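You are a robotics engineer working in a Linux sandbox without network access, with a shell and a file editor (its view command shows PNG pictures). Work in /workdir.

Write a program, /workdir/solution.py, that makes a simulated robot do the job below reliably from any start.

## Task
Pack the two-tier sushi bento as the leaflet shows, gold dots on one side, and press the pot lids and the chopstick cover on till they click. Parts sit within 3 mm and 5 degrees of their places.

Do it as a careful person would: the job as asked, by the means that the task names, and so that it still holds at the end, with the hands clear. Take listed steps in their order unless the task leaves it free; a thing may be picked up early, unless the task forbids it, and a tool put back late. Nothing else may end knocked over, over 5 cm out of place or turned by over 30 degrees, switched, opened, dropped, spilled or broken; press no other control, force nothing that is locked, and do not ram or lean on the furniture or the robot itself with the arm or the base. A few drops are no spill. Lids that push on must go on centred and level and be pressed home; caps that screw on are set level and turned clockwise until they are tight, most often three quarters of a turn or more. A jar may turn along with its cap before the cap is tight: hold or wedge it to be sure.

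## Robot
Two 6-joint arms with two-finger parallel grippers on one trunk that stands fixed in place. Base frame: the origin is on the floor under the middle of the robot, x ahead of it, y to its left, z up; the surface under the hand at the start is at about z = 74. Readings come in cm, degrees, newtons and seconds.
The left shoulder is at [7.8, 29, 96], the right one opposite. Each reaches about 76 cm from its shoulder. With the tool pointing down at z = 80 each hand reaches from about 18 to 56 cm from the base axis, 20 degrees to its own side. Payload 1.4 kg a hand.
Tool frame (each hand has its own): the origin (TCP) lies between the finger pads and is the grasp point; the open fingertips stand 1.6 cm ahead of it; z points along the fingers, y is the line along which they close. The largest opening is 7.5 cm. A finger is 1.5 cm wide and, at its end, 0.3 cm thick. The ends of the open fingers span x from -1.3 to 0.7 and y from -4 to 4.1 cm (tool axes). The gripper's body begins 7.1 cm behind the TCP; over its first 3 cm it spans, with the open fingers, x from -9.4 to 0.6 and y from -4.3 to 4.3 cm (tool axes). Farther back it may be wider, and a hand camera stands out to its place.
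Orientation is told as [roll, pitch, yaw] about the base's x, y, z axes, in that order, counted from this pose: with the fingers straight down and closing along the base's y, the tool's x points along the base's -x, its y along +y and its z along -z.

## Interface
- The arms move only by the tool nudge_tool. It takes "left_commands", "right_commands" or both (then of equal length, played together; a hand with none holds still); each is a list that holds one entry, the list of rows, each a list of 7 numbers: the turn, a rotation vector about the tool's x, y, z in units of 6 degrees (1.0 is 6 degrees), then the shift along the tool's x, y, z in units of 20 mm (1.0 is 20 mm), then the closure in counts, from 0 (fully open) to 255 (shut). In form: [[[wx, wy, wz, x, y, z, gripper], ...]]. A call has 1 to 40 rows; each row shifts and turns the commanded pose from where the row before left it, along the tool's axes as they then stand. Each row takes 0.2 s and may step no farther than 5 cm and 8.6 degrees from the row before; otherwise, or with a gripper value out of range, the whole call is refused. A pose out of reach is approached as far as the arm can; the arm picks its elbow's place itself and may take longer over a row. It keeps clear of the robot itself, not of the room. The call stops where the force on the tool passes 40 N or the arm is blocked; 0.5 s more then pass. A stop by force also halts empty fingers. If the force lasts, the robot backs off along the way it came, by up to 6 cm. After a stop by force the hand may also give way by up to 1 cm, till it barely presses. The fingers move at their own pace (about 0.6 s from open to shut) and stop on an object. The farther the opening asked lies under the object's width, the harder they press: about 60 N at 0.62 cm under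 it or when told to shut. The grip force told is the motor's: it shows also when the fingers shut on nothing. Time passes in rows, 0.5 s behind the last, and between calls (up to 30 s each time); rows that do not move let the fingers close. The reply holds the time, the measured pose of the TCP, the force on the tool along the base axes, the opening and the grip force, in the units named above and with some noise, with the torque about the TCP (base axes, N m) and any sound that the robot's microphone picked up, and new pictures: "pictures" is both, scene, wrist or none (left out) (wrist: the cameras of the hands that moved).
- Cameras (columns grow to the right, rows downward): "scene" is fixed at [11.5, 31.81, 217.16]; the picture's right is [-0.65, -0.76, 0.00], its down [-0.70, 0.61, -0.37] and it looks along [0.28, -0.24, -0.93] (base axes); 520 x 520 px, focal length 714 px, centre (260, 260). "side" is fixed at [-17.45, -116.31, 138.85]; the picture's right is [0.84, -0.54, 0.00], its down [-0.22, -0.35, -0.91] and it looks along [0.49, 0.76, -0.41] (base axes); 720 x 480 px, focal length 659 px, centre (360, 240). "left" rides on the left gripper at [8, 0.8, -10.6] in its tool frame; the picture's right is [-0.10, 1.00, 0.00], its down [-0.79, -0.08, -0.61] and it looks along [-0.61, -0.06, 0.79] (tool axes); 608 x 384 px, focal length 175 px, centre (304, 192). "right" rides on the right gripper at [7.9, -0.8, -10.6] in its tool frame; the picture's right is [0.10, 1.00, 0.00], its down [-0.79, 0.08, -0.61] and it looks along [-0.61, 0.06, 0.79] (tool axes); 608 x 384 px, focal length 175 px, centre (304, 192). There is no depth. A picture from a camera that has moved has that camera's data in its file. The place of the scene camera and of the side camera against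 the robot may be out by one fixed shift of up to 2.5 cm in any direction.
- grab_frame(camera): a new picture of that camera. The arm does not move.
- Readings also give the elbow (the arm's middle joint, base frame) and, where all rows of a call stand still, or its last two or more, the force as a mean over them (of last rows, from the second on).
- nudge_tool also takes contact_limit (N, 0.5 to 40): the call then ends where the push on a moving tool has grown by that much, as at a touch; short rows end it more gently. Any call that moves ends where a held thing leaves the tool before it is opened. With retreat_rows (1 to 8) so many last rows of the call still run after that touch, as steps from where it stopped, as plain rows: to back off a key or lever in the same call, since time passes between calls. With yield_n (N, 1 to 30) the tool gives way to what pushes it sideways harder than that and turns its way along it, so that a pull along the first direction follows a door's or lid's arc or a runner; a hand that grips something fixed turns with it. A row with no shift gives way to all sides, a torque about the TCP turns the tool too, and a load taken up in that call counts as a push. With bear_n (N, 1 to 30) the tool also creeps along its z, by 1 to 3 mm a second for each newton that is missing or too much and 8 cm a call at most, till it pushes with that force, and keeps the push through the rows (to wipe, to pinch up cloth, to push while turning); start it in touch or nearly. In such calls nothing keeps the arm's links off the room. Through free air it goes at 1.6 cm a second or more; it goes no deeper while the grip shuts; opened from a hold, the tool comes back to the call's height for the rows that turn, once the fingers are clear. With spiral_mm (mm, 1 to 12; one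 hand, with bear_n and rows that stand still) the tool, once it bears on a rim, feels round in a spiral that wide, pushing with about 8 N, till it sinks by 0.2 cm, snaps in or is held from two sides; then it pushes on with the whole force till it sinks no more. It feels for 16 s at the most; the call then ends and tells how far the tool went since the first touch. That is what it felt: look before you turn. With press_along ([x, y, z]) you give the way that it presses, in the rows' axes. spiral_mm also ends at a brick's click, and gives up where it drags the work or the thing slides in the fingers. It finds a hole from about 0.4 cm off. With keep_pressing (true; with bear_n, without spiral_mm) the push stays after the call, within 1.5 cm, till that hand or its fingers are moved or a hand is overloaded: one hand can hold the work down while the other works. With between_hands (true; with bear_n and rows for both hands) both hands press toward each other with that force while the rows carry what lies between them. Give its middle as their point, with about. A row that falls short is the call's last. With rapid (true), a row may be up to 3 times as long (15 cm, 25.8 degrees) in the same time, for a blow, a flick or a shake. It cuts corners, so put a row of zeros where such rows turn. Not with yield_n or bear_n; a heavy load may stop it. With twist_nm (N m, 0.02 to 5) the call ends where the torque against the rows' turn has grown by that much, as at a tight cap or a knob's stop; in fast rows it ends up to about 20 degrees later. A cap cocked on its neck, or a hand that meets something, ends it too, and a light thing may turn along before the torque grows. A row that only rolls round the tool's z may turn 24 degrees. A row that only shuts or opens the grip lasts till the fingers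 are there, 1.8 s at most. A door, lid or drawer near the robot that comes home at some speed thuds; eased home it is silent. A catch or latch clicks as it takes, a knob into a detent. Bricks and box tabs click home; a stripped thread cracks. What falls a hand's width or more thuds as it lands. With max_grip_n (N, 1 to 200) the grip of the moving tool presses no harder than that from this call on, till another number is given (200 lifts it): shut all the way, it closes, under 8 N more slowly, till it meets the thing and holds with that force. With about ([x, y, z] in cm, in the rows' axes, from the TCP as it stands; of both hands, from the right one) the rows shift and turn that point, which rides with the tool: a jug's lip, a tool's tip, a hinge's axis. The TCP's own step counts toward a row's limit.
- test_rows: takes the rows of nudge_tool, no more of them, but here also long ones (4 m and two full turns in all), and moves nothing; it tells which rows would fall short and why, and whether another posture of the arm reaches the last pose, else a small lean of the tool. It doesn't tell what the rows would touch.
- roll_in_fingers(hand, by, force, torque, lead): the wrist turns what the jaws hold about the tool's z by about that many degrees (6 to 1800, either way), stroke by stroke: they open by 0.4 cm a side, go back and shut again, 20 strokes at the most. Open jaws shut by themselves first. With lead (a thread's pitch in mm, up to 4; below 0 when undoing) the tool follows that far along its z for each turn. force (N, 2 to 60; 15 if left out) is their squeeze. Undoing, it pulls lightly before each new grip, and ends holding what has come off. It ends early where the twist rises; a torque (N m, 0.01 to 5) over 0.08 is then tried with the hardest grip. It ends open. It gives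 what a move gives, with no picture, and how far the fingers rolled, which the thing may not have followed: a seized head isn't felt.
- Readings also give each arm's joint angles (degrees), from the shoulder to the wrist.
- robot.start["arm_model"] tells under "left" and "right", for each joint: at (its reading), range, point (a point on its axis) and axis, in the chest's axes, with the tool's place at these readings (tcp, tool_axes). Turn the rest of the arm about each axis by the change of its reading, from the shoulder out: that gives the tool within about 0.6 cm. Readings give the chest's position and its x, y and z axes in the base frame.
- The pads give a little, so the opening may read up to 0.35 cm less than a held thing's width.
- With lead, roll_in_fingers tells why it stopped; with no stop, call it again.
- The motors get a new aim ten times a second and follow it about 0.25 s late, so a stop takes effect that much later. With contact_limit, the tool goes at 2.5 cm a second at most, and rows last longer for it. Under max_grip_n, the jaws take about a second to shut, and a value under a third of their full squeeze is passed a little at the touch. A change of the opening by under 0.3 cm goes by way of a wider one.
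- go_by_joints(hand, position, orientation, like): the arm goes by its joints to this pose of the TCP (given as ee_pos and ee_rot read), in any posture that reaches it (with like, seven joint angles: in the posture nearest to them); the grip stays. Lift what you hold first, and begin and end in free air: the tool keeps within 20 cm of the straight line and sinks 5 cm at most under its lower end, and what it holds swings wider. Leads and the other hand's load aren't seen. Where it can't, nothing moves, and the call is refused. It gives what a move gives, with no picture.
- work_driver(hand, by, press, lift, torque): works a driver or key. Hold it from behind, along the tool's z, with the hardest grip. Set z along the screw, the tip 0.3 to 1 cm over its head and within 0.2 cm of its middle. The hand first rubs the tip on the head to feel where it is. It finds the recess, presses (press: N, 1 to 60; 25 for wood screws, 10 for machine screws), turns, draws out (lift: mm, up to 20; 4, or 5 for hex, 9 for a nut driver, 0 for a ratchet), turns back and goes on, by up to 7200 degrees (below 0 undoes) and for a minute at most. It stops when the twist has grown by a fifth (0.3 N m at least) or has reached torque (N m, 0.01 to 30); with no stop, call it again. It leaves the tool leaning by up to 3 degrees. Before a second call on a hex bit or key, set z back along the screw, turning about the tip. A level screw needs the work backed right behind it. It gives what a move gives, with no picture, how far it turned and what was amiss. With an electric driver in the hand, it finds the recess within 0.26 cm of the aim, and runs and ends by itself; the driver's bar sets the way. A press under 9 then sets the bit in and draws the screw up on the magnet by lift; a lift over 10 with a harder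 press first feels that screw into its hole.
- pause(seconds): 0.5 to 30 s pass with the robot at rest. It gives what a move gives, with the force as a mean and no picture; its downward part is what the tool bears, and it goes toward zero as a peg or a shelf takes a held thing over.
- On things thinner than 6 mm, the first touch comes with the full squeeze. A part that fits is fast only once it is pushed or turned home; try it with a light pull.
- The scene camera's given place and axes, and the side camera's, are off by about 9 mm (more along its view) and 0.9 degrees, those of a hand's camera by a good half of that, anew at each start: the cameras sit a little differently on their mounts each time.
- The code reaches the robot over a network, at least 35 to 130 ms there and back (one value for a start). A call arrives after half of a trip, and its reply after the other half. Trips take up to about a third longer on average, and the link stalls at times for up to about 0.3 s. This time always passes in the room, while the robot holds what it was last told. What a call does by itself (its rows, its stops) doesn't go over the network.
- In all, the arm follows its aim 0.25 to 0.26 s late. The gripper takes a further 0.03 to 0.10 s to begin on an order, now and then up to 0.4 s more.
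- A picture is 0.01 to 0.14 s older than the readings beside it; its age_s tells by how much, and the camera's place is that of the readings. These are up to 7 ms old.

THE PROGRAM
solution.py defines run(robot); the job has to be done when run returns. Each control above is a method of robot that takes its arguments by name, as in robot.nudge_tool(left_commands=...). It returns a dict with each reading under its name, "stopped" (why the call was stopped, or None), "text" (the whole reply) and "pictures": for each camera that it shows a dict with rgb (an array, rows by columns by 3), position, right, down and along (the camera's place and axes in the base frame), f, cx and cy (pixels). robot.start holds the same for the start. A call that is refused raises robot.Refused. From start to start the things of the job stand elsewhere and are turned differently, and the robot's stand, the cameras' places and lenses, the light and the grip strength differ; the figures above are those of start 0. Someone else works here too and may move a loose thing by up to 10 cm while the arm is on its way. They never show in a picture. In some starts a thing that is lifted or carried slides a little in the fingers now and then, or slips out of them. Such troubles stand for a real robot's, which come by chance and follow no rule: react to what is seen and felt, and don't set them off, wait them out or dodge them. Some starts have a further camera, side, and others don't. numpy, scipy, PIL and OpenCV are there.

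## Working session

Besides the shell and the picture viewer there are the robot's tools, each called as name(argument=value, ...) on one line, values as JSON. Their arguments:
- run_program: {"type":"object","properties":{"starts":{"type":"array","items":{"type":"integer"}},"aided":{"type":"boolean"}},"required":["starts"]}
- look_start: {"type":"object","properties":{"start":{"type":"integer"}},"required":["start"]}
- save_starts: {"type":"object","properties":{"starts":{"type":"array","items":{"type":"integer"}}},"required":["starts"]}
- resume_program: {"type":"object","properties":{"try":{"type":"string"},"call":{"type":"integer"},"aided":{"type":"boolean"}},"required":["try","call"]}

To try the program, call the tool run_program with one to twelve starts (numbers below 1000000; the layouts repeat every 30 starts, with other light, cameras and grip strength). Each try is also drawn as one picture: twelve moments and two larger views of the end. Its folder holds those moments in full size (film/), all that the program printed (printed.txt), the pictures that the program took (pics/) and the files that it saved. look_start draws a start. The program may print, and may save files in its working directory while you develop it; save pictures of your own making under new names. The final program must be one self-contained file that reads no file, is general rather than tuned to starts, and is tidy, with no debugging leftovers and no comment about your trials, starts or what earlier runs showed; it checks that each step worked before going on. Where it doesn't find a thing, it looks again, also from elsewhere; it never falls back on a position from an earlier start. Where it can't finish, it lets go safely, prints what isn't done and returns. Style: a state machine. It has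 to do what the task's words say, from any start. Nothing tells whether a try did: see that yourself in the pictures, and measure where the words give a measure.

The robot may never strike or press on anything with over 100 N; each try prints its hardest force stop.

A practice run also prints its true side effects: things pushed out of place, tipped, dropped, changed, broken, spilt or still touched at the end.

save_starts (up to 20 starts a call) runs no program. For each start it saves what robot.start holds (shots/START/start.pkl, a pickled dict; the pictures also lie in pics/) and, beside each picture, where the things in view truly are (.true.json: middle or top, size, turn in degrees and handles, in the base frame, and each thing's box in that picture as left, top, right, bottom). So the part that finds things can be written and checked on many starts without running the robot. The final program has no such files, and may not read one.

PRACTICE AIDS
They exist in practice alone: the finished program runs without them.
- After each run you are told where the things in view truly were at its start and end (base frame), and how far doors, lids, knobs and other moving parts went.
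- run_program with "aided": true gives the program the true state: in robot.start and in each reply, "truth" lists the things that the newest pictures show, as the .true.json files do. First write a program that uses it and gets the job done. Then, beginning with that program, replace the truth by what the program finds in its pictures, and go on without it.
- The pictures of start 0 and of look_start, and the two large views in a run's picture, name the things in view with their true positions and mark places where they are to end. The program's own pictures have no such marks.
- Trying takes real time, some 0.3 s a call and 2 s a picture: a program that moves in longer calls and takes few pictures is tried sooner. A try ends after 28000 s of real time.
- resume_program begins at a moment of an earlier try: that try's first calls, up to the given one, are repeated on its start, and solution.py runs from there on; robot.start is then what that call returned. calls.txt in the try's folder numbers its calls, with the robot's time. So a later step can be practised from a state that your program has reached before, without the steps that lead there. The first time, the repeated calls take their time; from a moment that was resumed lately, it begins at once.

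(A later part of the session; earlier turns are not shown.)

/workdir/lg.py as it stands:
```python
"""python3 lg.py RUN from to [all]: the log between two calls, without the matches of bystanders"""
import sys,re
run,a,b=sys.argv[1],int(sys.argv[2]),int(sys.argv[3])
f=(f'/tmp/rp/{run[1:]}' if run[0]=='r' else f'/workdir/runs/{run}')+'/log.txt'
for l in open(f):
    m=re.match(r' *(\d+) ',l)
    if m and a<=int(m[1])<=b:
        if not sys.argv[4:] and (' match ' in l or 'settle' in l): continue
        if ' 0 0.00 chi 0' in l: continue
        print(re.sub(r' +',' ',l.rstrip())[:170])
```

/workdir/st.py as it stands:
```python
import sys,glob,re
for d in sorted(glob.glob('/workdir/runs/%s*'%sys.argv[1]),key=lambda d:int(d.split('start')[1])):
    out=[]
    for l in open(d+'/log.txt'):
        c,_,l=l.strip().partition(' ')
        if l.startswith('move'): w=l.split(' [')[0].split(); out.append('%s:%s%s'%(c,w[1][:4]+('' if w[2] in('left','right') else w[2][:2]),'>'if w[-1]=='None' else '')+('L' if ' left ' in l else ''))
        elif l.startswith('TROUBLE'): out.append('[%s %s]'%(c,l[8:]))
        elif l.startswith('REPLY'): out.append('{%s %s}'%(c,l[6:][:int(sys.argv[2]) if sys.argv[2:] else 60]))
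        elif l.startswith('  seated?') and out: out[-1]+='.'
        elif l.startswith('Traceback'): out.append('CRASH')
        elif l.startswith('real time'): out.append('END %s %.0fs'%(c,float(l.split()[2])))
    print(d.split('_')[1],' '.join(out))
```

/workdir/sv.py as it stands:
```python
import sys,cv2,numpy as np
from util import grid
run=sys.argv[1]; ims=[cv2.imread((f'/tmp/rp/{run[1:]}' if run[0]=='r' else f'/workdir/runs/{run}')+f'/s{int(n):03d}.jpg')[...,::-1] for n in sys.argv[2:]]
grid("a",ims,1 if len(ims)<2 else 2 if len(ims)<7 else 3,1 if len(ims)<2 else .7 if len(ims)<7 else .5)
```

View /workdir/v/a.png

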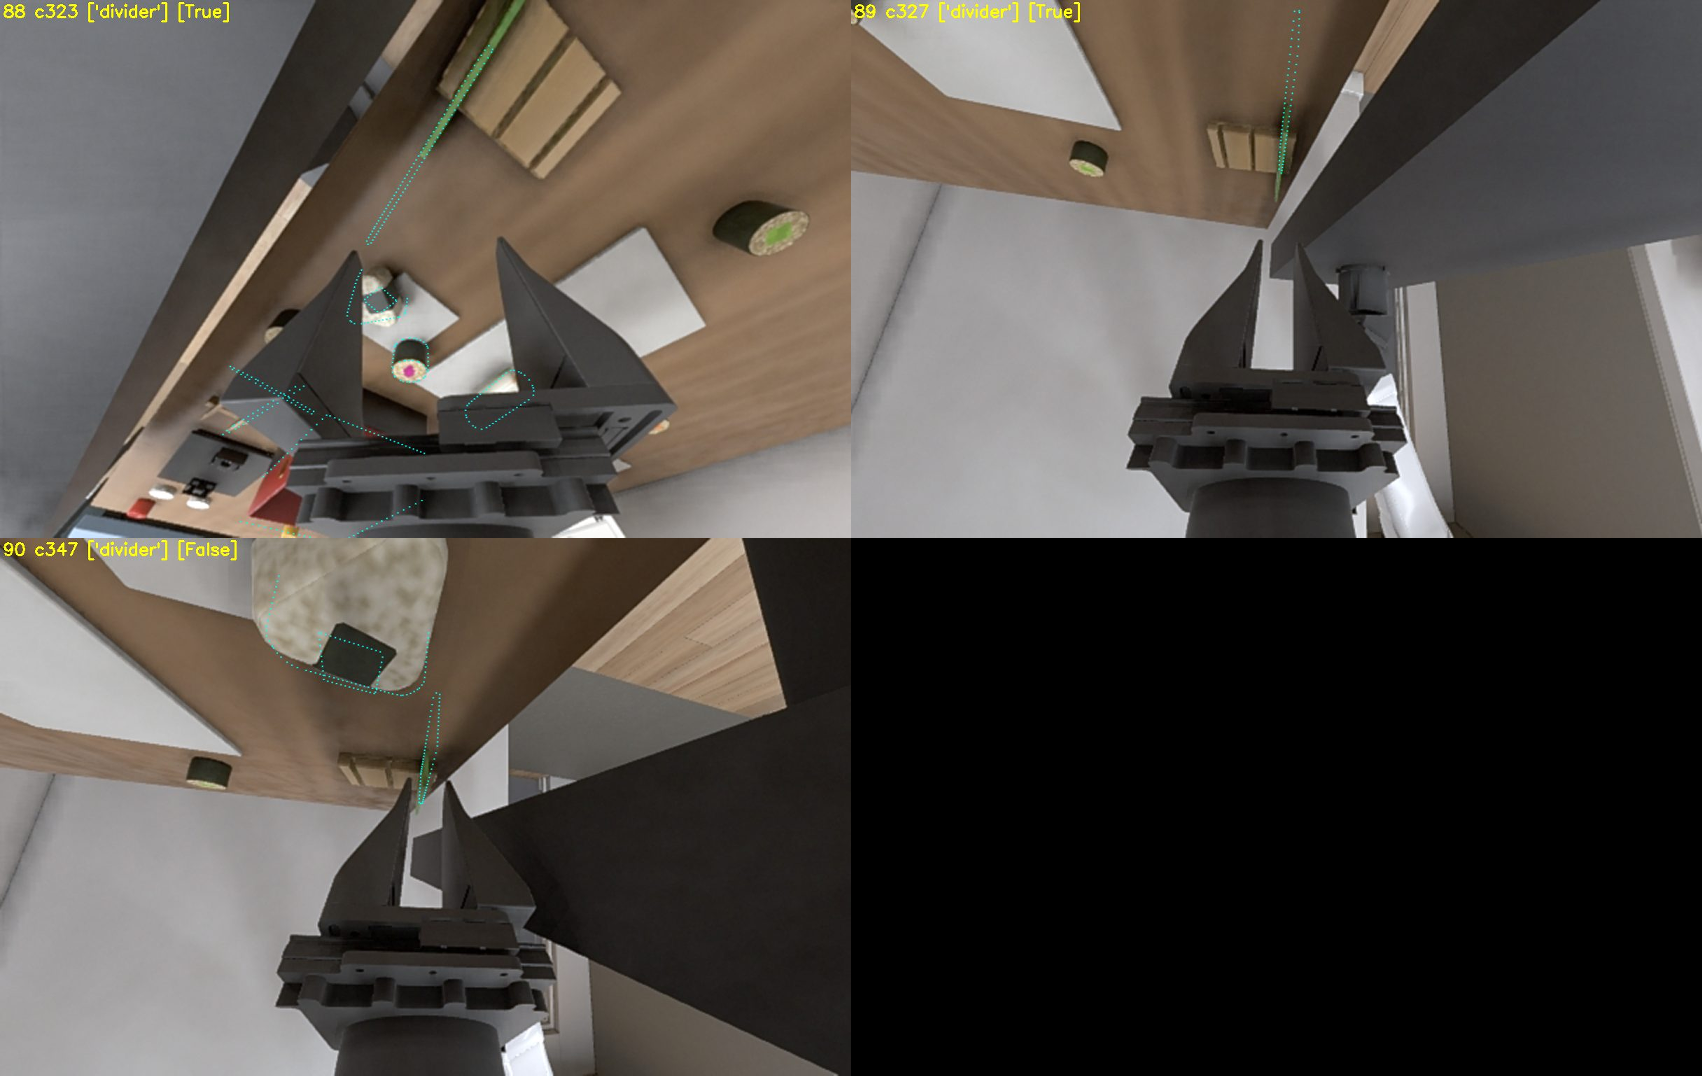

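run_program(starts=[3,5,7,8,10,14,19,20,22,23,24,26], aided=true)

```text
start 3: the program ran to its end; ended at 3047 s after 1783 calls; force stops 0; side effects: none; picture: runs/032_start3/film.png
truly, at the start (base frame, cm): black bento tier middle [49.1, -21.3, 76.1], turned -95.0 degrees; red bento tier middle [56.7, -47.8, 76.4], turned -83.0 degrees; bento divider middle [30.4, 17.7, 75.9], turned -87.0 degrees; bento divider middle [33.5, 17.9, 75.9], turned -87.0 degrees; bento divider middle [36.7, 18.1, 75.9], turned -87.0 degrees; carrot maki middle [59.3, -2.1, 75.9], turned -13.0 degrees; carrot maki middle [44.2, 21.1, 75.6], turned 0.0 degrees; avocado maki middle [30.8, -7.4, 75.3], turned -135.0 degrees; avocado maki middle [29.9, 5.7, 75.3], turned 92.0 degrees; cabbage maki middle [53.2, -3.4, 75.9], turned -134.0 degrees; cabbage maki middle [56.2, 27.8, 75.3], turned -78.0 degrees; rice paper roll middle [43.4, -0.6, 75.5], turned 177.0 degrees; rice ball middle [46.6, 11.5, 75.9], turned 179.0 degrees; peanut sauce pot middle [31.7, -59.0, 75.1], turned 1.0 degrees; chilli sauce pot middle [44.5, -62.9, 75.1], turned 96.0 degrees; bento lid middle [38.8, -44.4, 75.2], turned -83.0 degrees
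truly, at the end (base frame, cm): black bento tier middle [49.3, -21.3, 76.1], turned -96.0 degrees; red bento tier middle [49.3, -21.2, 80.0], turned -96.0 degrees; bento divider middle [48.9, -24.4, 80.1], turned 174.0 degrees; bento divider middle [49.7, -18.1, 75.9], turned 175.0 degrees; bento divider middle [49.0, -24.5, 75.9], turned 175.0 degrees; carrot maki middle [47.2, -14.7, 75.7], turned 40.0 degrees; avocado maki middle [52.2, -21.6, 75.7], turned -80.0 degrees; avocado maki middle [46.6, -21.1, 75.7], turned 130.0 degrees; cabbage maki middle [51.5, -28.1, 75.7], turned -89.0 degrees; cabbage maki middle [45.9, -27.5, 75.7], turned -90.0 degrees; rice paper roll middle [49.8, -15.0, 80.1], turned 85.0 degrees; rice ball middle [49.3, -20.6, 79.9], turned -96.0 degrees; peanut sauce pot middle [45.9, -27.5, 79.7], turned 130.0 degrees; chilli sauce pot middle [51.5, -28.0, 79.7], turned -132.0 degrees; bento lid middle [49.3, -21.2, 83.0], turned 84.0 degrees; short chopstick middle [48.3, -21.1, 83.7], turned -96.0 degrees

start 5: the program ran to its end; ended at 2934 s after 1753 calls; force stops 0; side effects: none; picture: runs/032_start5/film.png
truly, at the start (base frame, cm): black bento tier middle [42.8, -25.1, 76.1], turned -91.0 degrees; red bento tier middle [51.9, -48.6, 76.4], turned -97.0 degrees; bento divider middle [26.6, 12.3, 75.9], turned -108.0 degrees; bento divider middle [29.6, 11.3, 75.9], turned -108.0 degrees; bento divider middle [32.7, 10.3, 75.9], turned -108.0 degrees; carrot maki middle [24.4, -12.2, 75.3], turned 117.0 degrees; carrot maki middle [42.7, 8.2, 75.9], turned 100.0 degrees; avocado maki middle [58.4, -10.3, 75.3], turned -57.0 degrees; avocado maki middle [54.4, 6.7, 75.9], turned -175.0 degrees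; cabbage maki middle [63.6, 4.7, 75.3], turned 71.0 degrees; cabbage maki middle [48.9, 22.7, 75.3], turned 172.0 degrees; rice paper roll middle [50.1, -7.8, 76.1], turned -95.0 degrees; rice ball middle [34.5, -1.5, 75.8], turned -139.0 degrees; peanut sauce pot middle [67.4, -56.7, 75.1], turned 61.0 degrees; chilli sauce pot middle [53.1, -68.1, 75.1], turned 42.0 degrees; bento lid middle [31.7, -52.6, 75.2], turned -103.0 degrees
truly, at the end (base frame, cm): black bento tier middle [45.5, -26.5, 76.1], turned -91.0 degrees; red bento tier middle [45.6, -26.6, 80.0], turned -91.0 degrees; bento divider middle [45.6, -29.9, 80.1], turned 179.0 degrees; bento divider middle [45.7, -23.3, 75.9], turned 179.0 degrees; bento divider middle [45.5, -29.7, 75.9], turned 179.0 degrees; carrot maki middle [48.5, -20.3, 75.7], turned 140.0 degrees; carrot maki middle [42.7, -19.9, 75.7], turned -15.0 degrees; avocado maki middle [48.2, -26.6, 75.7], turned -1.0 degrees; avocado maki middle [42.7, -26.6, 75.7], turned -161.0 degrees; cabbage maki middle [42.6, -33.0, 75.7], turned 95.0 degrees; cabbage maki middle [48.3, -33.1, 75.7], turned -8.0 degrees; rice paper roll middle [45.6, -20.4, 80.1], turned -91.0 degrees; rice ball middle [45.5, -25.8, 79.9], turned -89.0 degrees; peanut sauce pot middle [42.8, -33.1, 79.7], turned -1.0 degrees; chilli sauce pot middle [48.3, -33.0, 79.7], turned -4.0 degrees; bento lid middle [45.6, -26.7, 83.0], turned -91.0 degrees

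start 7: the program ran to its end; ended at 2887 s after 1771 calls; force stops 0; side effects: none; picture: runs/032_start7/film.png
truly, at the start (base frame, cm): black bento tier middle [46.2, -16.7, 76.1], turned -91.0 degrees; red bento tier middle [61.6, -41.4, 76.4], turned -89.0 degrees; bento divider middle [34.9, 23.3, 75.9], turned -100.0 degrees; bento divider middle [38.0, 22.7, 75.9], turned -100.0 degrees; bento divider middle [41.2, 22.1, 75.9], turned -100.0 degrees; carrot maki middle [37.9, -0.9, 75.8], turned 60.0 degrees; carrot maki middle [62.8, 18.6, 75.9], turned -128.0 degrees; avocado maki middle [28.6, 28.2, 75.3], turned -89.0 degrees; avocado maki middle [47.9, 28.7, 75.6], turned 63.0 degrees; cabbage maki middle [58.3, 3.6, 75.9], turned -97.0 degrees; cabbage maki middle [32.3, 7.0, 75.6], turned 66.0 degrees; rice paper roll middle [71.9, 19.8, 75.5], turned -172.0 degrees; rice ball middle [47.0, 6.5, 75.9], turned 15.0 degrees; peanut sauce pot middle [42.0, -57.7, 75.1], turned 164.0 degrees; chilli sauce pot middle [32.5, -37.9, 75.1], turned -124.0 degrees; bento lid middle [44.5, -40.7, 75.2], turned -85.0 degrees
truly, at the end (base frame, cm): black bento tier middle [46.2, -16.7, 76.1], turned -91.0 degrees; red bento tier middle [46.3, -16.6, 80.0], turned -91.0 degrees; bento divider middle [46.2, -19.8, 80.1], turned 179.0 degrees; bento divider middle [46.3, -13.4, 75.9], turned 179.0 degrees; bento divider middle [46.2, -19.9, 75.9], turned 179.0 degrees; carrot maki middle [49.1, -10.2, 75.7], turned 120.0 degrees; carrot maki middle [43.6, -10.2, 75.7], turned -117.0 degrees; avocado maki middle [43.3, -16.6, 75.7], turned -104.0 degrees; avocado maki middle [48.9, -16.7, 75.7], turned 79.0 degrees; cabbage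 maki middle [49.0, -23.2, 75.7], turned -115.0 degrees; cabbage maki middle [43.3, -23.2, 75.7], turned 73.0 degrees; rice paper roll middle [46.2, -10.3, 80.1], turned 89.0 degrees; rice ball middle [46.2, -15.9, 79.9], turned -90.0 degrees; peanut sauce pot middle [43.3, -23.0, 79.7], turned -61.0 degrees; chilli sauce pot middle [49.0, -23.1, 79.7], turned -5.0 degrees; bento lid middle [46.4, -16.6, 83.0], turned 89.0 degrees

start 8: the program ran to its end; ended at 2375 s after 1432 calls; force stops 0; side effects: none; picture: runs/032_start8/film.png
truly, at the start (base frame, cm): black bento tier middle [42.3, -10.9, 76.1], turned -88.0 degrees; red bento tier middle [55.5, -37.6, 76.4], turned -92.0 degrees; bento divider middle [30.0, 31.1, 75.9], turned -97.0 degrees; bento divider middle [33.2, 30.7, 75.9], turned -97.0 degrees; bento divider middle [36.4, 30.3, 75.9], turned -97.0 degrees; carrot maki middle [31.0, 4.1, 75.6], turned 170.0 degrees; carrot maki middle [37.8, 6.1, 75.3], turned 64.0 degrees; avocado maki middle [45.6, 30.1, 75.9], turned -76.0 degrees; avocado maki middle [62.0, 32.7, 75.3], turned 49.0 degrees; cabbage maki middle [32.7, 12.8, 75.8], turned 170.0 degrees; cabbage maki middle [50.5, 3.6, 75.7], turned 73.0 degrees; rice paper roll middle [59.0, 6.6, 75.6], turned 20.0 degrees; rice ball middle [68.0, 18.8, 75.3], turned -15.0 degrees; peanut sauce pot middle [28.9, -54.8, 75.1], turned -45.0 degrees; chilli sauce pot middle [55.3, -56.9, 75.1], turned -132.0 degrees; bento lid middle [34.4, -34.8, 75.2], turned -83.0 degrees
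truly, at the end (base frame, cm): black bento tier middle [42.3, -10.9, 76.1], turned -88.0 degrees; red bento tier middle [42.2, -10.8, 80.0], turned -88.0 degrees; bento divider middle [42.3, -14.1, 80.1], turned -178.0 degrees; bento divider middle [42.1, -7.6, 75.9], turned -178.0 degrees; bento divider middle [42.4, -14.1, 75.9], turned -177.0 degrees; carrot maki middle [39.4, -4.5, 75.7], turned 157.0 degrees; carrot maki middle [44.8, -4.1, 75.7], turned 16.0 degrees; avocado maki middle [45.1, -10.7, 75.7], turned -143.0 degrees; avocado maki middle [39.5, -10.9, 75.7], turned -52.0 degrees; cabbage maki middle [39.8, -17.6, 75.7], turned -166.0 degrees; cabbage maki middle [45.3, -17.1, 75.7], turned -13.0 degrees; rice paper roll middle [41.8, -4.5, 80.1], turned 92.0 degrees; rice ball middle [42.1, -10.3, 79.9], turned -88.0 degrees; peanut sauce pot middle [39.8, -17.4, 79.7], turned 78.0 degrees; chilli sauce pot middle [45.2, -17.2, 79.7], turned -27.0 degrees; bento lid middle [42.1, -10.8, 83.0], turned 92.0 degrees

start 10: the program ran to its end; ended at 2578 s after 1526 calls; force stops 0; side effects: none; picture: runs/032_start10/film.png
truly, at the start (base frame, cm): black bento tier middle [42.5, -25.0, 76.1], turned -90.0 degrees; red bento tier middle [53.8, -49.0, 76.4], turned -79.0 degrees; bento divider middle [24.5, 15.1, 75.9], turned -97.0 degrees; bento divider middle [27.6, 14.7, 75.9], turned -97.0 degrees; bento divider middle [30.8, 14.3, 75.9], turned -97.0 degrees; carrot maki middle [62.0, 13.3, 75.3], turned 131.0 degrees; carrot maki middle [61.7, 0.8, 75.3], turned -146.0 degrees; avocado maki middle [52.2, -2.3, 75.9], turned -148.0 degrees; avocado maki middle [40.5, 22.4, 75.3], turned -71.0 degrees;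 cabbage maki middle [36.1, -11.5, 75.3], turned -87.0 degrees; cabbage maki middle [40.0, 0.2, 75.6], turned 16.0 degrees; rice paper roll middle [44.6, 9.1, 76.1], turned 111.0 degrees; rice ball middle [26.6, -2.4, 75.7], turned -84.0 degrees; peanut sauce pot middle [30.5, -63.5, 75.1], turned -22.0 degrees; chilli sauce pot middle [39.0, -75.1, 75.1], turned -25.0 degrees; bento lid middle [33.7, -46.4, 75.2], turned 0.0 degrees
truly, at the end (base frame, cm): black bento tier middle [42.6, -25.0, 76.1], turned -90.0 degrees; red bento tier middle [42.6, -25.1, 80.0], turned -90.0 degrees; bento divider middle [42.7, -28.4, 80.1], turned 180.0 degrees; bento divider middle [42.7, -21.8, 75.9], turned 180.0 degrees; bento divider middle [42.5, -28.3, 75.9], turned 180.0 degrees; carrot maki middle [39.8, -18.6, 75.7], turned 151.0 degrees; carrot maki middle [45.3, -18.7, 75.7], turned -54.0 degrees; avocado maki middle [45.2, -25.1, 75.7], turned -91.0 degrees; avocado maki middle [40.0, -25.0, 75.7], turned -58.0 degrees; cabbage maki middle [45.3, -31.4, 75.7], turned 109.0 degrees; cabbage maki middle [39.9, -31.6, 75.7], turned 28.0 degrees; rice paper roll middle [42.4, -18.8, 80.1], turned 90.0 degrees; rice ball middle [42.5, -24.6, 79.9], turned -90.0 degrees; peanut sauce pot middle [39.8, -31.7, 79.7], turned 97.0 degrees; chilli sauce pot middle [45.4, -31.6, 79.7], turned -40.0 degrees; bento lid middle [42.7, -25.2, 83.0], turned 90.0 degrees

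start 14: the program ran to its end; ended at 2986 s after 1716 calls; force stops 0; side effects: none; picture: runs/032_start14/film.png
truly, at the start (base frame, cm): black bento tier middle [44.0, -25.4, 76.1], turned -86.0 degrees; red bento tier middle [54.4, -49.3, 76.4], turned -110.0 degrees; bento divider middle [31.2, 14.0, 75.9], turned -90.0 degrees; bento divider middle [34.4, 14.0, 75.9], turned -90.0 degrees; bento divider middle [37.6, 14.0, 75.9], turned -90.0 degrees; carrot maki middle [68.3, -0.1, 75.3], turned -74.0 degrees; carrot maki middle [59.9, -0.7, 75.3], turned -90.0 degrees; avocado maki middle [60.6, -8.4, 75.3], turned -135.0 degrees; avocado maki middle [41.0, 26.8, 75.3], turned -27.0 degrees; cabbage maki middle [35.8, -10.5, 75.6], turned 160.0 degrees; cabbage maki middle [32.5, 3.5, 75.3], turned -119.0 degrees; rice paper roll middle [48.9, -8.9, 76.1], turned -90.0 degrees; rice ball middle [24.5, -2.3, 75.3], turned 64.0 degrees; peanut sauce pot middle [27.6, -76.5, 75.1], turned 88.0 degrees; chilli sauce pot middle [33.1, -70.5, 75.1], turned 78.0 degrees; bento lid middle [33.5, -51.3, 75.2], turned -87.0 degrees
truly, at the end (base frame, cm): black bento tier middle [44.1, -25.4, 76.1], turned -86.0 degrees; red bento tier middle [44.2, -25.4, 80.0], turned -86.0 degrees; bento divider middle [44.5, -28.6, 80.1], turned -176.0 degrees; bento divider middle [44.0, -22.2, 75.9], turned -176.0 degrees; bento divider middle [44.3, -28.6, 75.9], turned -176.0 degrees; carrot maki middle [40.9, -19.2, 75.7], turned -5.0 degrees; carrot maki middle [46.4, -18.7, 75.7], turned -24.0 degrees; avocado maki middle [46.9, -25.2, 75.7], turned 122.0 degrees; avocado maki middle [41.2, -25.6, 75.7], turned -6.0 degrees; cabbage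 maki middle [47.4, -31.6, 75.7], turned 76.0 degrees; cabbage maki middle [41.7, -31.9, 75.7], turned 123.0 degrees; rice paper roll middle [43.7, -19.1, 80.1], turned -85.0 degrees; rice ball middle [44.0, -24.6, 79.9], turned -88.0 degrees; peanut sauce pot middle [41.9, -31.9, 79.7], turned 62.0 degrees; chilli sauce pot middle [47.5, -31.7, 79.7], turned 50.0 degrees; bento lid middle [44.1, -25.4, 83.0], turned 94.0 degrees

start 19: the program ran to its end; ended at 1400 s after 618 calls; force stops 0; side effects: none; picture: runs/032_start19/film.png
truly, at the start (base frame, cm): black bento tier middle [37.2, -24.0, 76.1], turned -90.0 degrees; red bento tier middle [48.6, -50.8, 76.4], turned -107.0 degrees; bento divider middle [21.9, 13.9, 75.9], turned -74.0 degrees; bento divider middle [25.0, 14.7, 75.9], turned -74.0 degrees; bento divider middle [28.1, 15.6, 75.9], turned -74.0 degrees; carrot maki middle [61.7, 10.6, 75.3], turned -128.0 degrees; carrot maki middle [44.0, 11.8, 75.9], turned -100.0 degrees; avocado maki middle [26.5, -4.6, 75.8], turned -96.0 degrees; avocado maki middle [36.5, 21.9, 75.3], turned -66.0 degrees; cabbage maki middle [44.4, 21.7, 75.3], turned 149.0 degrees; cabbage maki middle [60.8, 0.2, 75.3], turned 147.0 degrees; rice paper roll middle [38.0, -8.7, 76.1], turned -71.0 degrees; rice ball middle [35.1, 6.2, 75.7], turned 109.0 degrees; peanut sauce pot middle [22.5, -72.4, 75.1], turned -172.0 degrees; chilli sauce pot middle [46.4, -69.2, 75.1], turned 29.0 degrees; bento lid middle [29.5, -49.0, 75.2], turned -90.0 degrees
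truly, at the end (base frame, cm): black bento tier middle [37.4, -24.0, 76.1], turned -90.0 degrees; red bento tier middle [48.6, -50.8, 76.4], turned -107.0 degrees; bento divider middle [22.0, 13.9, 75.9], turned -74.0 degrees; bento divider middle [37.4, -27.2, 75.9], turned 180.0 degrees; bento divider middle [37.4, -20.8, 75.9], turned 180.0 degrees; carrot maki middle [40.2, -17.5, 75.7], turned -135.0 degrees; carrot maki middle [37.9, -12.2, 75.8], turned 14.0 degrees; avocado maki middle [26.5, -4.6, 75.8], turned -96.0 degrees; avocado maki middle [36.5, 21.9, 75.3], turned -66.0 degrees; cabbage maki middle [44.4, 21.7, 75.3], turned 149.0 degrees; cabbage maki middle [60.8, 0.2, 75.3], turned 147.0 degrees; rice paper roll middle [37.9, -8.5, 76.1], turned -73.0 degrees; rice ball middle [35.1, 6.2, 75.7], turned 109.0 degrees; peanut sauce pot middle [22.5, -72.4, 75.1], turned -172.0 degrees; chilli sauce pot middle [46.4, -69.2, 75.1], turned 29.0 degrees; bento lid middle [29.5, -49.0, 75.2], turned -90.0 degrees
Not done: carrot maki, avocado maki, avocado maki, cabbage maki, cabbage maki, red tier, divider, chilli pot, peanut pot, pot lid, pot lid, rice paper roll, rice ball, lid, chopstick, chopstick, chopstick cover
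Because the carrot maki is not to be found

start 20: the program ran to its end; ended at 2790 s after 1634 calls; force stops 0; side effects: none; picture: runs/032_start20/film.png
truly, at the start (base frame, cm): black bento tier middle [40.8, -25.0, 76.1], turned -88.0 degrees; red bento tier middle [52.2, -53.2, 76.4], turned 80.0 degrees; bento divider middle [26.5, 10.2, 75.9], turned -98.0 degrees; bento divider middle [29.7, 9.8, 75.9], turned -98.0 degrees; bento divider middle [32.9, 9.3, 75.9], turned -98.0 degrees; carrot maki middle [55.4, 7.3, 75.9], turned -129.0 degrees; carrot maki middle [32.8, 25.3, 75.3], turned 45.0 degrees; avocado maki middle [39.6, 9.3, 75.6], turned 121.0 degrees; avocado maki middle [50.9, 17.8, 75.6], turned 61.0 degrees; cabbage maki middle [66.0, 7.6, 75.3], turned -67.0 degrees; cabbage maki middle [66.8, 14.2, 75.3], turned -157.0 degrees; rice paper roll middle [41.2, 19.3, 75.5], turned -37.0 degrees; rice ball middle [28.2, -8.5, 75.7], turned -67.0 degrees; peanut sauce pot middle [25.8, -63.1, 75.1], turned -178.0 degrees; chilli sauce pot middle [23.0, -43.4, 75.1], turned 120.0 degrees; bento lid middle [35.1, -49.4, 75.2], turned -92.0 degrees
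truly, at the end (base frame, cm): black bento tier middle [40.9, -25.0, 76.1], turned -88.0 degrees; red bento tier middle [40.9, -25.0, 80.0], turned -88.0 degrees; bento divider middle [41.1, -28.2, 80.1], turned -177.0 degrees; bento divider middle [40.7, -21.9, 75.9], turned -178.0 degrees; bento divider middle [41.0, -28.3, 75.9], turned -178.0 degrees; carrot maki middle [43.3, -18.5, 75.7], turned -84.0 degrees; carrot maki middle [37.9, -18.7, 75.7], turned 65.0 degrees; avocado maki middle [43.6, -25.1, 75.7], turned 143.0 degrees; avocado maki middle [38.0, -25.1, 75.7], turned 66.0 degrees; cabbage maki middle [43.9, -31.3, 75.7], turned -65.0 degrees; cabbage maki middle [38.3, -31.6, 75.7], turned -143.0 degrees; rice paper roll middle [40.5, -18.7, 80.1], turned -87.0 degrees; rice ball middle [40.9, -24.3, 79.9], turned -88.0 degrees; peanut sauce pot middle [38.5, -31.6, 79.7], turned -25.0 degrees; chilli sauce pot middle [44.0, -31.4, 79.7], turned -73.0 degrees; bento lid middle [41.0, -25.0, 83.0], turned 92.0 degrees

start 22: the program ran to its end; ended at 2978 s after 1783 calls; force stops 0; side effects: none; picture: runs/032_start22/film.png
truly, at the start (base frame, cm): black bento tier middle [41.0, -10.5, 76.1], turned -93.0 degrees; red bento tier middle [51.9, -33.8, 76.4], turned -98.0 degrees; bento divider middle [25.6, 25.3, 75.9], turned -101.0 degrees; bento divider middle [28.7, 24.7, 75.9], turned -101.0 degrees; bento divider middle [31.9, 24.1, 75.9], turned -101.0 degrees; carrot maki middle [59.8, 8.1, 75.3], turned -122.0 degrees; carrot maki middle [64.4, 32.8, 75.3], turned -94.0 degrees; avocado maki middle [41.6, 38.4, 75.3], turned -164.0 degrees; avocado maki middle [38.6, 18.8, 75.3], turned 111.0 degrees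; cabbage maki middle [40.7, 4.6, 75.7], turned 13.0 degrees; cabbage maki middle [55.7, 17.7, 75.9], turned -146.0 degrees; rice paper roll middle [49.0, 7.5, 76.1], turned -90.0 degrees; rice ball middle [28.0, 10.3, 75.6], turned 50.0 degrees; peanut sauce pot middle [28.1, -61.7, 75.1], turned 180.0 degrees; chilli sauce pot middle [37.7, -59.5, 75.1], turned 135.0 degrees; bento lid middle [35.1, -38.3, 75.2], turned -93.0 degrees
truly, at the end (base frame, cm): black bento tier middle [41.1, -10.5, 76.1], turned -93.0 degrees; red bento tier middle [41.1, -10.5, 80.0], turned -94.0 degrees; bento divider middle [40.9, -13.6, 80.1], turned 176.0 degrees; bento divider middle [41.3, -7.4, 75.9], turned 176.0 degrees; bento divider middle [41.0, -13.7, 75.9], turned 176.0 degrees; carrot maki middle [44.2, -4.3, 75.7], turned -172.0 degrees; carrot maki middle [38.8, -3.8, 75.7], turned 166.0 degrees; avocado maki middle [38.3, -10.5, 75.7], turned 83.0 degrees; avocado maki middle [43.9, -10.7, 75.7], turned 3.0 degrees; cabbage maki middle [43.5, -17.2, 75.7], turned 22.0 degrees; cabbage maki middle [37.7, -16.9, 75.7], turned -134.0 degrees; rice paper roll middle [41.4, -4.2, 80.1], turned -93.0 degrees; rice ball middle [41.1, -9.9, 79.9], turned -96.0 degrees; peanut sauce pot middle [37.8, -16.8, 79.7], turned -49.0 degrees; chilli sauce pot middle [43.4, -17.1, 79.7], turned -94.0 degrees; bento lid middle [41.0, -10.4, 83.0], turned 86.0 degrees

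start 23: the program ran to its end; ended at 2478 s after 1516 calls; force stops 0; side effects: none; picture: runs/032_start23/film.png
truly, at the start (base frame, cm): black bento tier middle [42.8, -11.0, 76.1], turned -80.0 degrees; red bento tier middle [52.0, -34.0, 76.4], turned -90.0 degrees; bento divider middle [27.6, 29.5, 75.9], turned -89.0 degrees; bento divider middle [30.8, 29.5, 75.9], turned -89.0 degrees; bento divider middle [34.0, 29.6, 75.9], turned -89.0 degrees; carrot maki middle [23.7, 13.8, 75.3], turned 117.0 degrees; carrot maki middle [65.2, 35.2, 75.3], turned 10.0 degrees; avocado maki middle [48.9, 21.7, 75.9], turned 94.0 degrees; avocado maki middle [63.3, 15.3, 75.3], turned 149.0 degrees; cabbage maki middle [59.3, 27.4, 75.7], turned -103.0 degrees; cabbage maki middle [45.3, 37.9, 75.3], turned -98.0 degrees; rice paper roll middle [46.6, 13.9, 76.1], turned -92.0 degrees; rice ball middle [37.1, 12.0, 75.6], turned -170.0 degrees; peanut sauce pot middle [30.0, -59.1, 75.1], turned -19.0 degrees; chilli sauce pot middle [40.0, -43.7, 75.1], turned 70.0 degrees; bento lid middle [32.1, -31.8, 75.2], turned -4.0 degrees
truly, at the end (base frame, cm): black bento tier middle [42.9, -11.1, 76.1], turned -80.0 degrees; red bento tier middle [43.0, -11.0, 80.0], turned -80.0 degrees; bento divider middle [43.6, -14.1, 80.1], turned -170.0 degrees; bento divider middle [42.4, -7.9, 75.9], turned -170.0 degrees; bento divider middle [43.6, -14.2, 75.9], turned -170.0 degrees; carrot maki middle [44.5, -4.2, 75.7], turned -71.0 degrees; carrot maki middle [39.1, -5.1, 75.7], turned -70.0 degrees; avocado maki middle [40.2, -11.5, 75.7], turned 16.0 degrees; avocado maki middle [45.7, -10.4, 75.7], turned 101.0 degrees; cabbage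 maki middle [46.9, -16.9, 75.7], turned -103.0 degrees; cabbage maki middle [41.3, -17.9, 75.7], turned -137.0 degrees; rice paper roll middle [41.7, -4.8, 80.1], turned -80.0 degrees; rice ball middle [42.8, -10.3, 79.9], turned -80.0 degrees; peanut sauce pot middle [41.3, -17.9, 79.7], turned 127.0 degrees; chilli sauce pot middle [47.0, -16.9, 79.7], turned -175.0 degrees; bento lid middle [43.0, -10.9, 83.0], turned 100.0 degrees

start 24: the program ran to its end; ended at 1128 s after 467 calls; force stops 0; side effects: none; picture: runs/032_start24/film.png
truly, at the start (base frame, cm): black bento tier middle [46.6, -32.4, 76.1], turned -90.0 degrees; red bento tier middle [63.6, -62.3, 76.4], turned -11.0 degrees; bento divider middle [38.7, 2.3, 75.9], turned -84.0 degrees; bento divider middle [41.9, 2.6, 75.9], turned -84.0 degrees; bento divider middle [45.0, 2.9, 75.9], turned -84.0 degrees; carrot maki middle [66.2, -3.1, 75.7], turned 154.0 degrees; carrot maki middle [31.9, -2.5, 75.3], turned 36.0 degrees; avocado maki middle [38.8, 18.2, 75.3], turned -5.0 degrees; avocado maki middle [41.6, -12.7, 75.6], turned 81.0 degrees; cabbage maki middle [58.3, 9.0, 75.9], turned -92.0 degrees; cabbage maki middle [30.4, 7.7, 75.3], turned -96.0 degrees; rice paper roll middle [67.0, 7.3, 75.9], turned -42.0 degrees; rice ball middle [54.9, -0.4, 75.9], turned 155.0 degrees; peanut sauce pot middle [29.2, -43.5, 75.1], turned 138.0 degrees; chilli sauce pot middle [48.2, -72.1, 75.1], turned -108.0 degrees; bento lid middle [41.4, -56.4, 75.2], turned -82.0 degrees
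truly, at the end (base frame, cm): black bento tier middle [46.6, -32.5, 76.1], turned -90.0 degrees; red bento tier middle [63.6, -62.3, 76.4], turned -11.0 degrees; bento divider middle [38.5, 2.3, 75.9], turned -84.0 degrees; bento divider middle [46.6, -35.7, 75.9], turned 180.0 degrees; bento divider middle [46.7, -29.3, 75.9], turned 179.0 degrees; carrot maki middle [66.2, -3.1, 75.7], turned 154.0 degrees; carrot maki middle [49.4, -26.1, 75.7], turned 94.0 degrees; avocado maki middle [38.8, 18.2, 75.3], turned -5.0 degrees; avocado maki middle [41.6, -12.7, 75.6], turned 81.0 degrees; cabbage maki middle [58.3, 9.0, 75.9], turned -92.0 degrees; cabbage maki middle [30.4, 7.7, 75.3], turned -96.0 degrees; rice paper roll middle [67.0, 7.3, 75.9], turned -42.0 degrees; rice ball middle [54.9, -0.4, 75.9], turned 155.0 degrees; peanut sauce pot middle [29.2, -43.5, 75.1], turned 138.0 degrees; chilli sauce pot middle [48.2, -72.1, 75.1], turned -108.0 degrees; bento lid middle [41.4, -56.4, 75.2], turned -82.0 degrees
Not done: carrot maki, avocado maki, avocado maki, cabbage maki, cabbage maki, red tier, divider, chilli pot, peanut pot, pot lid, pot lid, rice paper roll, rice ball, lid, chopstick, chopstick, chopstick cover
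Because the carrot maki is not to be found

start 26: the program ran to its end; ended at 2742 s after 1611 calls; force stops 0; side effects: none; picture: runs/032_start26/film.png
truly, at the start (base frame, cm): black bento tier middle [48.0, -30.1, 76.1], turned -87.0 degrees; red bento tier middle [62.6, -64.6, 76.4], turned 180.0 degrees; bento divider middle [33.9, 4.2, 75.9], turned -58.0 degrees; bento divider middle [36.6, 6.0, 75.9], turned -58.0 degrees; bento divider middle [39.3, 7.7, 75.9], turned -58.0 degrees; carrot maki middle [38.5, -9.1, 75.8], turned -178.0 degrees; carrot maki middle [69.3, -3.6, 75.3], turned -167.0 degrees; avocado maki middle [44.6, -7.7, 75.6], turned 94.0 degrees; avocado maki middle [44.6, -15.5, 75.7], turned -82.0 degrees; cabbage maki middle [52.6, 15.3, 75.3], turned 95.0 degrees; cabbage maki middle [32.7, -6.3, 75.6], turned -35.0 degrees; rice paper roll middle [59.3, -13.0, 76.1], turned 112.0 degrees; rice ball middle [48.3, 5.6, 75.9], turned -147.0 degrees; peanut sauce pot middle [33.1, -74.8, 75.1], turned 173.0 degrees; chilli sauce pot middle [50.4, -51.4, 75.1], turned -74.0 degrees; bento lid middle [38.2, -58.3, 75.2], turned -86.0 degrees
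truly, at the end (base frame, cm): black bento tier middle [48.0, -30.1, 76.1], turned -87.0 degrees; red bento tier middle [48.1, -30.1, 80.0], turned -87.0 degrees; bento divider middle [48.1, -33.3, 75.9], turned -177.0 degrees; bento divider middle [48.0, -27.0, 75.9], turned -177.0 degrees; bento divider middle [48.3, -33.4, 80.1], turned -177.0 degrees; carrot maki middle [50.6, -23.6, 75.7], turned -131.0 degrees; carrot maki middle [45.0, -23.8, 75.7], turned -80.0 degrees; avocado maki middle [45.2, -30.1, 75.7], turned -57.0 degrees; avocado maki middle [50.9, -29.8, 75.7], turned -33.0 degrees; cabbage maki middle [45.4, -36.6, 75.7], turned -48.0 degrees; cabbage maki middle [51.1, -36.3, 75.7], turned 169.0 degrees; rice paper roll middle [47.8, -23.9, 80.1], turned 92.0 degrees; rice ball middle [47.9, -29.4, 79.9], turned -88.0 degrees; peanut sauce pot middle [45.7, -36.6, 79.7], turned 146.0 degrees; chilli sauce pot middle [51.3, -36.4, 79.7], turned -145.0 degrees; bento lid middle [48.1, -30.2, 83.0], turned -87.0 degrees
```

```bash
cd /workdir && python st.py 032
```

```text
start3 49:divi. 120:divi. 195:carrma> 234:carrma. 293:carrma. 351:carrma>L 388:carrma. 446:avocma. 493:avocma. 550:avocma. 612:cabbma. 672:cabbma. 734:cabbma>L 772:cabbma. 834:redti. 891:divi. 953:chilpo {972 stopped in row 10 (right hand): the held thing left the tool} [972 the right arm stopped: stopped in row 10 (right hand): the held thing left the tool; the commanded pose is now the measured one] 975:chilpo. 1024:peanpo. 1068:potli {1099 None [] {'heard': 'snap'}}. 1114:potli> 1151:potli {1187 None [] {'heard': 'snap'}}. 1199:ricepa. 1264:ricepa. 1324:riceba>L 1366:riceba. 1418:riceba. 1473:lid. 1526:chop. 1577:chop. 1724:chopco {1773 None [] {'heard': 'snap'}}. END 1783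 2053s
start5 [24 the black tier has been moved] 71:divi. 133:divi. 196:carrma. 276:carrma. 332:carrma. 413:avocma. 511:avocma>L 558:avocma. 644:cabbma>L 681:cabbma. 770:cabbma>L 812:cabbma. 874:cabbma. 937:redti. 994:divi. 1063:chilpo> 1110:chilpo. 1161:peanpo> 1214:peanpo. 1271:potli {1310 None [] {'heard': 'snap'}}. 1322:potli {1354 None [] {'heard': 'snap'}}. 1366:ricepa. 1420:riceba. 1487:lid. 1543:chop. 1592:chop. 1696:chopco {1743 None [] {'heard': 'snap'}}. END 1753 1904s
start7 49:divi. 117:divi. 180:carrma. 231:carrma. 281:carrma>L 319:carrma. 381:carrma. 450:avocma>L 495:avocma. 560:avocma>L 606:avocma. 659:avocma. 713:avocma. 782:cabbma>L 825:cabbma. 883:cabbma. 953:redti. 1000:divi. 1072:chilpo. 1123:peanpo. 1172:potli {1212 None [] {'heard': 'snap'}}. 1224:potli {1260 None [] {'heard': 'snap'}}. 1276:ricepa>L 1343:ricepa> 1398:ricepa. 1453:riceba>L 1494:riceba. 1569:lid. 1621:chop. 1675:chop. 1719:chopco {1761 None [] {'heard': 'snap'}}. END 1771 1855s
start8 51:diviL. 129:diviL. 192:carrmaL. 260:carrmaL. 313:avocmaL. 368:avocmaL. 422:cabbma. 488:cabbma. 577:redti. 628:diviL.. 705:chilpo. 759:peanpo. 805:potli {842 None [] {'heard': 'snap'}}. 854:potli {887 None [] {'heard': 'snap'}}. 902:ricepaL. 972:ricepa. 1033:riceba>L 1080:riceba. 1147:lid. 1202:chop. 1255:chop. 1298:chopcoL.. 1387:chopco {1421 None [] {'heard': 'snap'}}. END 1432 1625s
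start10 49:divi. 113:divi. 180:carrma> 224:carrma. 281:carrma>L 319:carrma. 395:carrma. 445:avocma. 508:avocma>L 547:avocma. 611:cabbma. 667:cabbma. 741:redti. 793:divi. 860:chilpo.. 927:peanpo [929 the peanut pot is not where it was] 935:peanpo. 986:potli> 1028:potli {1058 None [] {'heard': 'snap'}}. 1070:potli {1100 None [] {'heard': 'snap'}}. 1114:ricepa. 1191:riceba. 1252:lid. 1301:chop.. [1378 the chopstick is not where it was] [1388 the chopstick is not where it was] 1436:chop. 1477:chopco {1515 None [] {'heard': 'snap'}}. END 1526 1704s
start14 51:divi. 120:divi. 195:carrma> 239:carrma. 370:carrma>L 409:carrma. 480:avocma> 516:avocma. 561:avocma. 654:avocma>L 692:avocma. 740:cabbma. 808:cabbma. 882:redti. 935:divi. 1000:chilpo.. 1072:peanpo. 1125:potli> 1164:potli {1195 None [] {'heard': 'snap'}}. 1209:potli> 1248:potli {1287 None [] {'heard': 'snap'}}. 1299:ricepa. 1349:riceba. [1390 the rice ball meets something on its way down] {1396 stopped in row 22 (right hand): the held thing left the tool} [1396 the right arm stopped: stopped in row 22 (right hand): the held thing left the tool; the commanded pose is now the measured one] 1442:riceba. 1514:lid. 1570:chop. 1618:chop. 1660:chopco {1706 None [] {'heard': 'snap'}}. END 1716 1933s
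start19 53:divi. 116:divi. 182:carrma. 255:carrma>L {277 stopped in row 11 (left hand): the held thing left the tool;} [277 the left arm stopped: stopped in row 11 (left hand): the held thing left the tool; the commanded pose is now the measured one] 290:carrma>L 332:carrma. [409 the carrot maki is not to be found] [435 the carrot maki is not to be found] [461 the carrot maki is not to be found] [487 the carrot maki is not to be found] [513 the carrot maki is not to be found] [539 the carrot maki is not to be found] [565 the carrot maki is not to be found] [591 the carrot maki is not to be found] [617 the carrot maki is not to be found] END 618 828s
start20 51:divi. 115:divi. 182:carrma>L 226:carrma. 290:carrma>L 328:carrma. 390:carrma. 447:avocma. 511:avocma>L 549:avocma. 625:cabbma>L 666:cabbma. 741:cabbma>L 778:cabbma. 841:redti. 901:divi. 968:chilpo. 1028:peanpo. 1094:potli> 1133:potli {1172 None [] {'heard': 'snap'}}. [1187 the pot lid is not where it was] [1195 the pot lid is not where it was] 1223:potli {1257 None [] {'heard': 'snap'}}. 1273:ricepa> 1319:ricepa. 1368:riceba. 1425:lid. 1477:chop. 1535:chop. 1584:chopco {1623 None [] {'heard': 'snap'}}. END 1634 1774s
start22 49:divi. 115:diviL. 185:carrmaL. 254:carrma. 339:carrma>L 375:carrmaL. 467:avocmaL [469 the avocado maki is not where it was] 474:avocmaL [476 the avocado maki is not where it was] 480:avocmaL [482 the avocado maki is not where it was] 486:avocmaL. 544:avocma. 630:avocmaL. 692:cabbma. 771:cabbma>L 811:cabbma. 876:cabbma. 944:redti. 992:divi. 1070:chilpo. 1114:peanpo. 1166:potli {1206 None [] {'heard': 'snap'}}. 1219:potli {1253 None [] {'heard': 'snap'}}. 1266:ricepaL. 1336:ricepa> 1378:ricepa. 1439:ricepa. 1491:riceba. 1561:lid. 1616:chop. 1667:chop. 1729:chopco {1773 None [] {'heard': 'snap'}}.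 END 1783 1917s
start23 51:diviL. 110:divi. 176:diviL. 239:carrmaL. 324:carrma. 388:carrmaL [390 the carrot maki is not where it was] 396:carrma>L 436:carrmaL. 491:avocmaL. 548:avocmaL. 612:cabbma>L 651:cabbma. 715:cabbma>L 753:cabbma. 834:redti. 888:divi. 960:chilpo. 1021:peanpo. 1067:potli {1103 None [] {'heard': 'snap'}}. 1115:potli {1159 None [] {'heard': 'snap'}}. 1172:ricepaL. 1234:riceba. 1308:lid. 1358:chop. 1404:chop. 1461:chopcoL {1504 None [] {'heard': 'snap'}}. END 1516 1630s
start24 49:divi. 120:divi. 185:carrma. [266 the carrot maki is not to be found] [291 the carrot maki is not to be found] [316 the carrot maki is not to be found] [341 the carrot maki is not to be found] [366 the carrot maki is not to be found] [391 the carrot maki is not to be found] [416 the carrot maki is not to be found] [441 the carrot maki is not to be found] [466 the carrot maki is not to be found] END 467 652s
start26 [24 the black tier has been moved] 75:divi. 149:divi. 211:carrma. 281:carrma> 325:carrma. 386:avocma. 443:avocma> 486:avocma. 541:avocma. 598:cabbma. 654:cabbma>L 693:cabbma. 748:cabbma. 809:redti. 874:divi. 945:chilpo. 991:peanpo. 1040:potli {1076 None [] {'heard': 'snap'}}. 1091:potli> 1131:potli {1176 None [] {'heard': 'snap'}}. 1188:ricepa. 1248:riceba. 1337:lid. 1386:chop. 1435:chop. 1562:chopco {1600 None [] {'heard': 'snap'}}. END 1611 1785s
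```

```bash
cd /workdir && ls runs/032_start24 | grep -v '^k0\|^s[0-9]' ; ls *.py; python lg.py 032_start24 236 292 all | grep -v 'swing\|route' | grep -i 'carrot\|STATE\|TROUBLE' | head -60
```

```text
calls.txt
events.pkl
film
film.png
log.txt
pics
printed.txt
replies.pkl
solution.py
acc.py
b1.py
b2.py
b3.py
b4.py
b5.py
b6.py
b7.py
b8.py
build.py
cal.py
ck.py
col1.py
col2.py
crop.py
dev.py
dv.py
dv2.py
e1.py
e2.py
e3.py
e4.py
e5.py
e6.py
ed.py
f3.py
f4.py
f5.py
far.py
feas.py
feas2.py
fing.py
fit0.py
fit1.py
fit2.py
fr.py
hand1.py
hyst.py
jm.py
jm2.py
jm3.py
kin0.py
kin1.py
kin2.py
kin3.py
ld.py
leaf.py
leaf2.py
leaf3.py
leaf4.py
leaf5.py
leaf6.py
leaf7.py
leaf8.py
lg.py
lib.py
meas0.py
meas1.py
meas1b.py
meas2.py
meas3.py
meas4.py
meas5.py
meas6.py
one.py
prof.py
q1.py
q10.py
q11.py
q12.py
q13.py
q14.py
q15.py
q16.py
q2.py
q3.py
q4.py
q5.py
q6.py
q7.py
q8.py
q9.py
rep.py
rp.py
rr.py
sc1.py
solution.py
st.py
stiff.py
sv.py
t1.py
tl.py
util.py
x_cam.py
x_dither.py
x_div.py
x_drag.py
x_last.py
x_q.py
x_short.py
x_skip.py
 239 STATE CHECK 20 carrot maki real 308
 241 match carrot maki 58 0.80 chi 1 blur 1.6 [-0.02 -0.05 0.03 -1.22 -0.9 -0.04]
 241 snap 58 ['black tier', 'carrot maki'] [True, True]
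 241 TRUTH carrot maki [ 0.18 -0.25 0.07] yaw 0.0 lean 1.2/0
 241 CHECK carrot maki [-0.05 -0.07 0.04 -1. -0.89 0. ]
 241 TRUTH carrot maki [ 0.19 -0.25 0.03] yaw -0.0 lean 0.1/0 rel [ 0.09 0.01 -0.01]
 241 STATE CHOOSE 20 carrot maki real 311
 241 STATE SEARCH 20 carrot maki real 311
 266 TROUBLE the carrot maki is not to be found
 266 STATE RECOVER 20 None real 350
 268 STATE CHOOSE 20 None real 354
 268 STATE SEARCH 20 None real 354
 291 TROUBLE the carrot maki is not to be found
 291 STATE RECOVER 20 None real 389
```

```bash
cd /workdir && grep -n 'found' runs/032_start24/log.txt | head -40; python lg.py 032_start24 242 266 all | grep 'snap\|found'; ls runs/032_start24/pics | grep scene | head
```

```text
6:   3 found leaflet [  0.82  79.65 -28.65 -90.  ]
7:   3 found black tier [  0.92  48.27 -33.03  90.  ]
73:  24 found leaflet [  0.84  78.75 -28.2  -90.  ]
74:  24 found lid [  0.72  41.52 -56.43  96.  ]
76:  24 found red tier [  0.81  63.6  -62.7  168.  ]
78:  24 found chopstick cover [  0.86  61.75 -33.95  66.  ]
80:  24 found divider [ 0.8  41.91  2.41 96.  ]
81:  24 found divider [ 0.78 45.21  2.85 93.  ]
82:  24 found divider [ 0.64 38.83  1.97 96.  ]
83:  24 found carrot maki [ 0.49 32.03 -2.63  0.  ]
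84:  24 found avocado maki [  0.47  41.93 -12.75   0.  ]
85:  24 found avocado maki [ 0.36 38.85 18.05  0.  ]
86:  24 found cabbage maki [ 0.29 30.49  7.49  0.  ]
87:  24 found chilli pot [  0.9   48.44 -72.46   0.  ]
88:  24 found peanut pot [  0.76  29.3  -43.42   0.  ]
89:  24 found pot lid [  0.95  33.46 -78.2    0.  ]
90:  24 found pot lid [  0.94  46.88 -81.28   0.  ]
91:  24 found rice paper roll [  0.56  66.81   7.07 138.7 ]
92:  24 found rice ball [  0.48  55.16  -0.18 157.82]
93:  24 found chopstick [  0.68  33.48 -30.66  84.  ]
94:  24 found chopstick [  0.64  29.74 -30.66  84.  ]
815: 266 TROUBLE the carrot maki is not to be found
880: 291 TROUBLE the carrot maki is not to be found
945: 316 TROUBLE the carrot maki is not to be found
1010: 341 TROUBLE the carrot maki is not to be found
1075: 366 TROUBLE the carrot maki is not to be found
1141: 391 TROUBLE the carrot maki is not to be found
1206: 416 TROUBLE the carrot maki is not to be found
1271: 441 TROUBLE the carrot maki is not to be found
1336: 466 TROUBLE the carrot maki is not to be found
 247 snap 59 [] []
 249 snap 60 [] []
 251 snap 61 [] []
 253 snap 62 [] []
 255 snap 63 [] []
 257 snap 64 [] []
 259 snap 65 [] []
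 262 snap 66 [] []
 264 snap 67 [] []
 266 snap 68 [] []
 266 TROUBLE the carrot maki is not to be found
000_scene.json
000_scene.png
005_scene.json
005_scene.png
006_scene.json
006_scene.png
034_scene.json
034_scene.png
035_scene.json
035_scene.png
```

```bash
cd /workdir && python sv.py 032_start24 60 61 62 63 65 66
```

```text
(no output)
```

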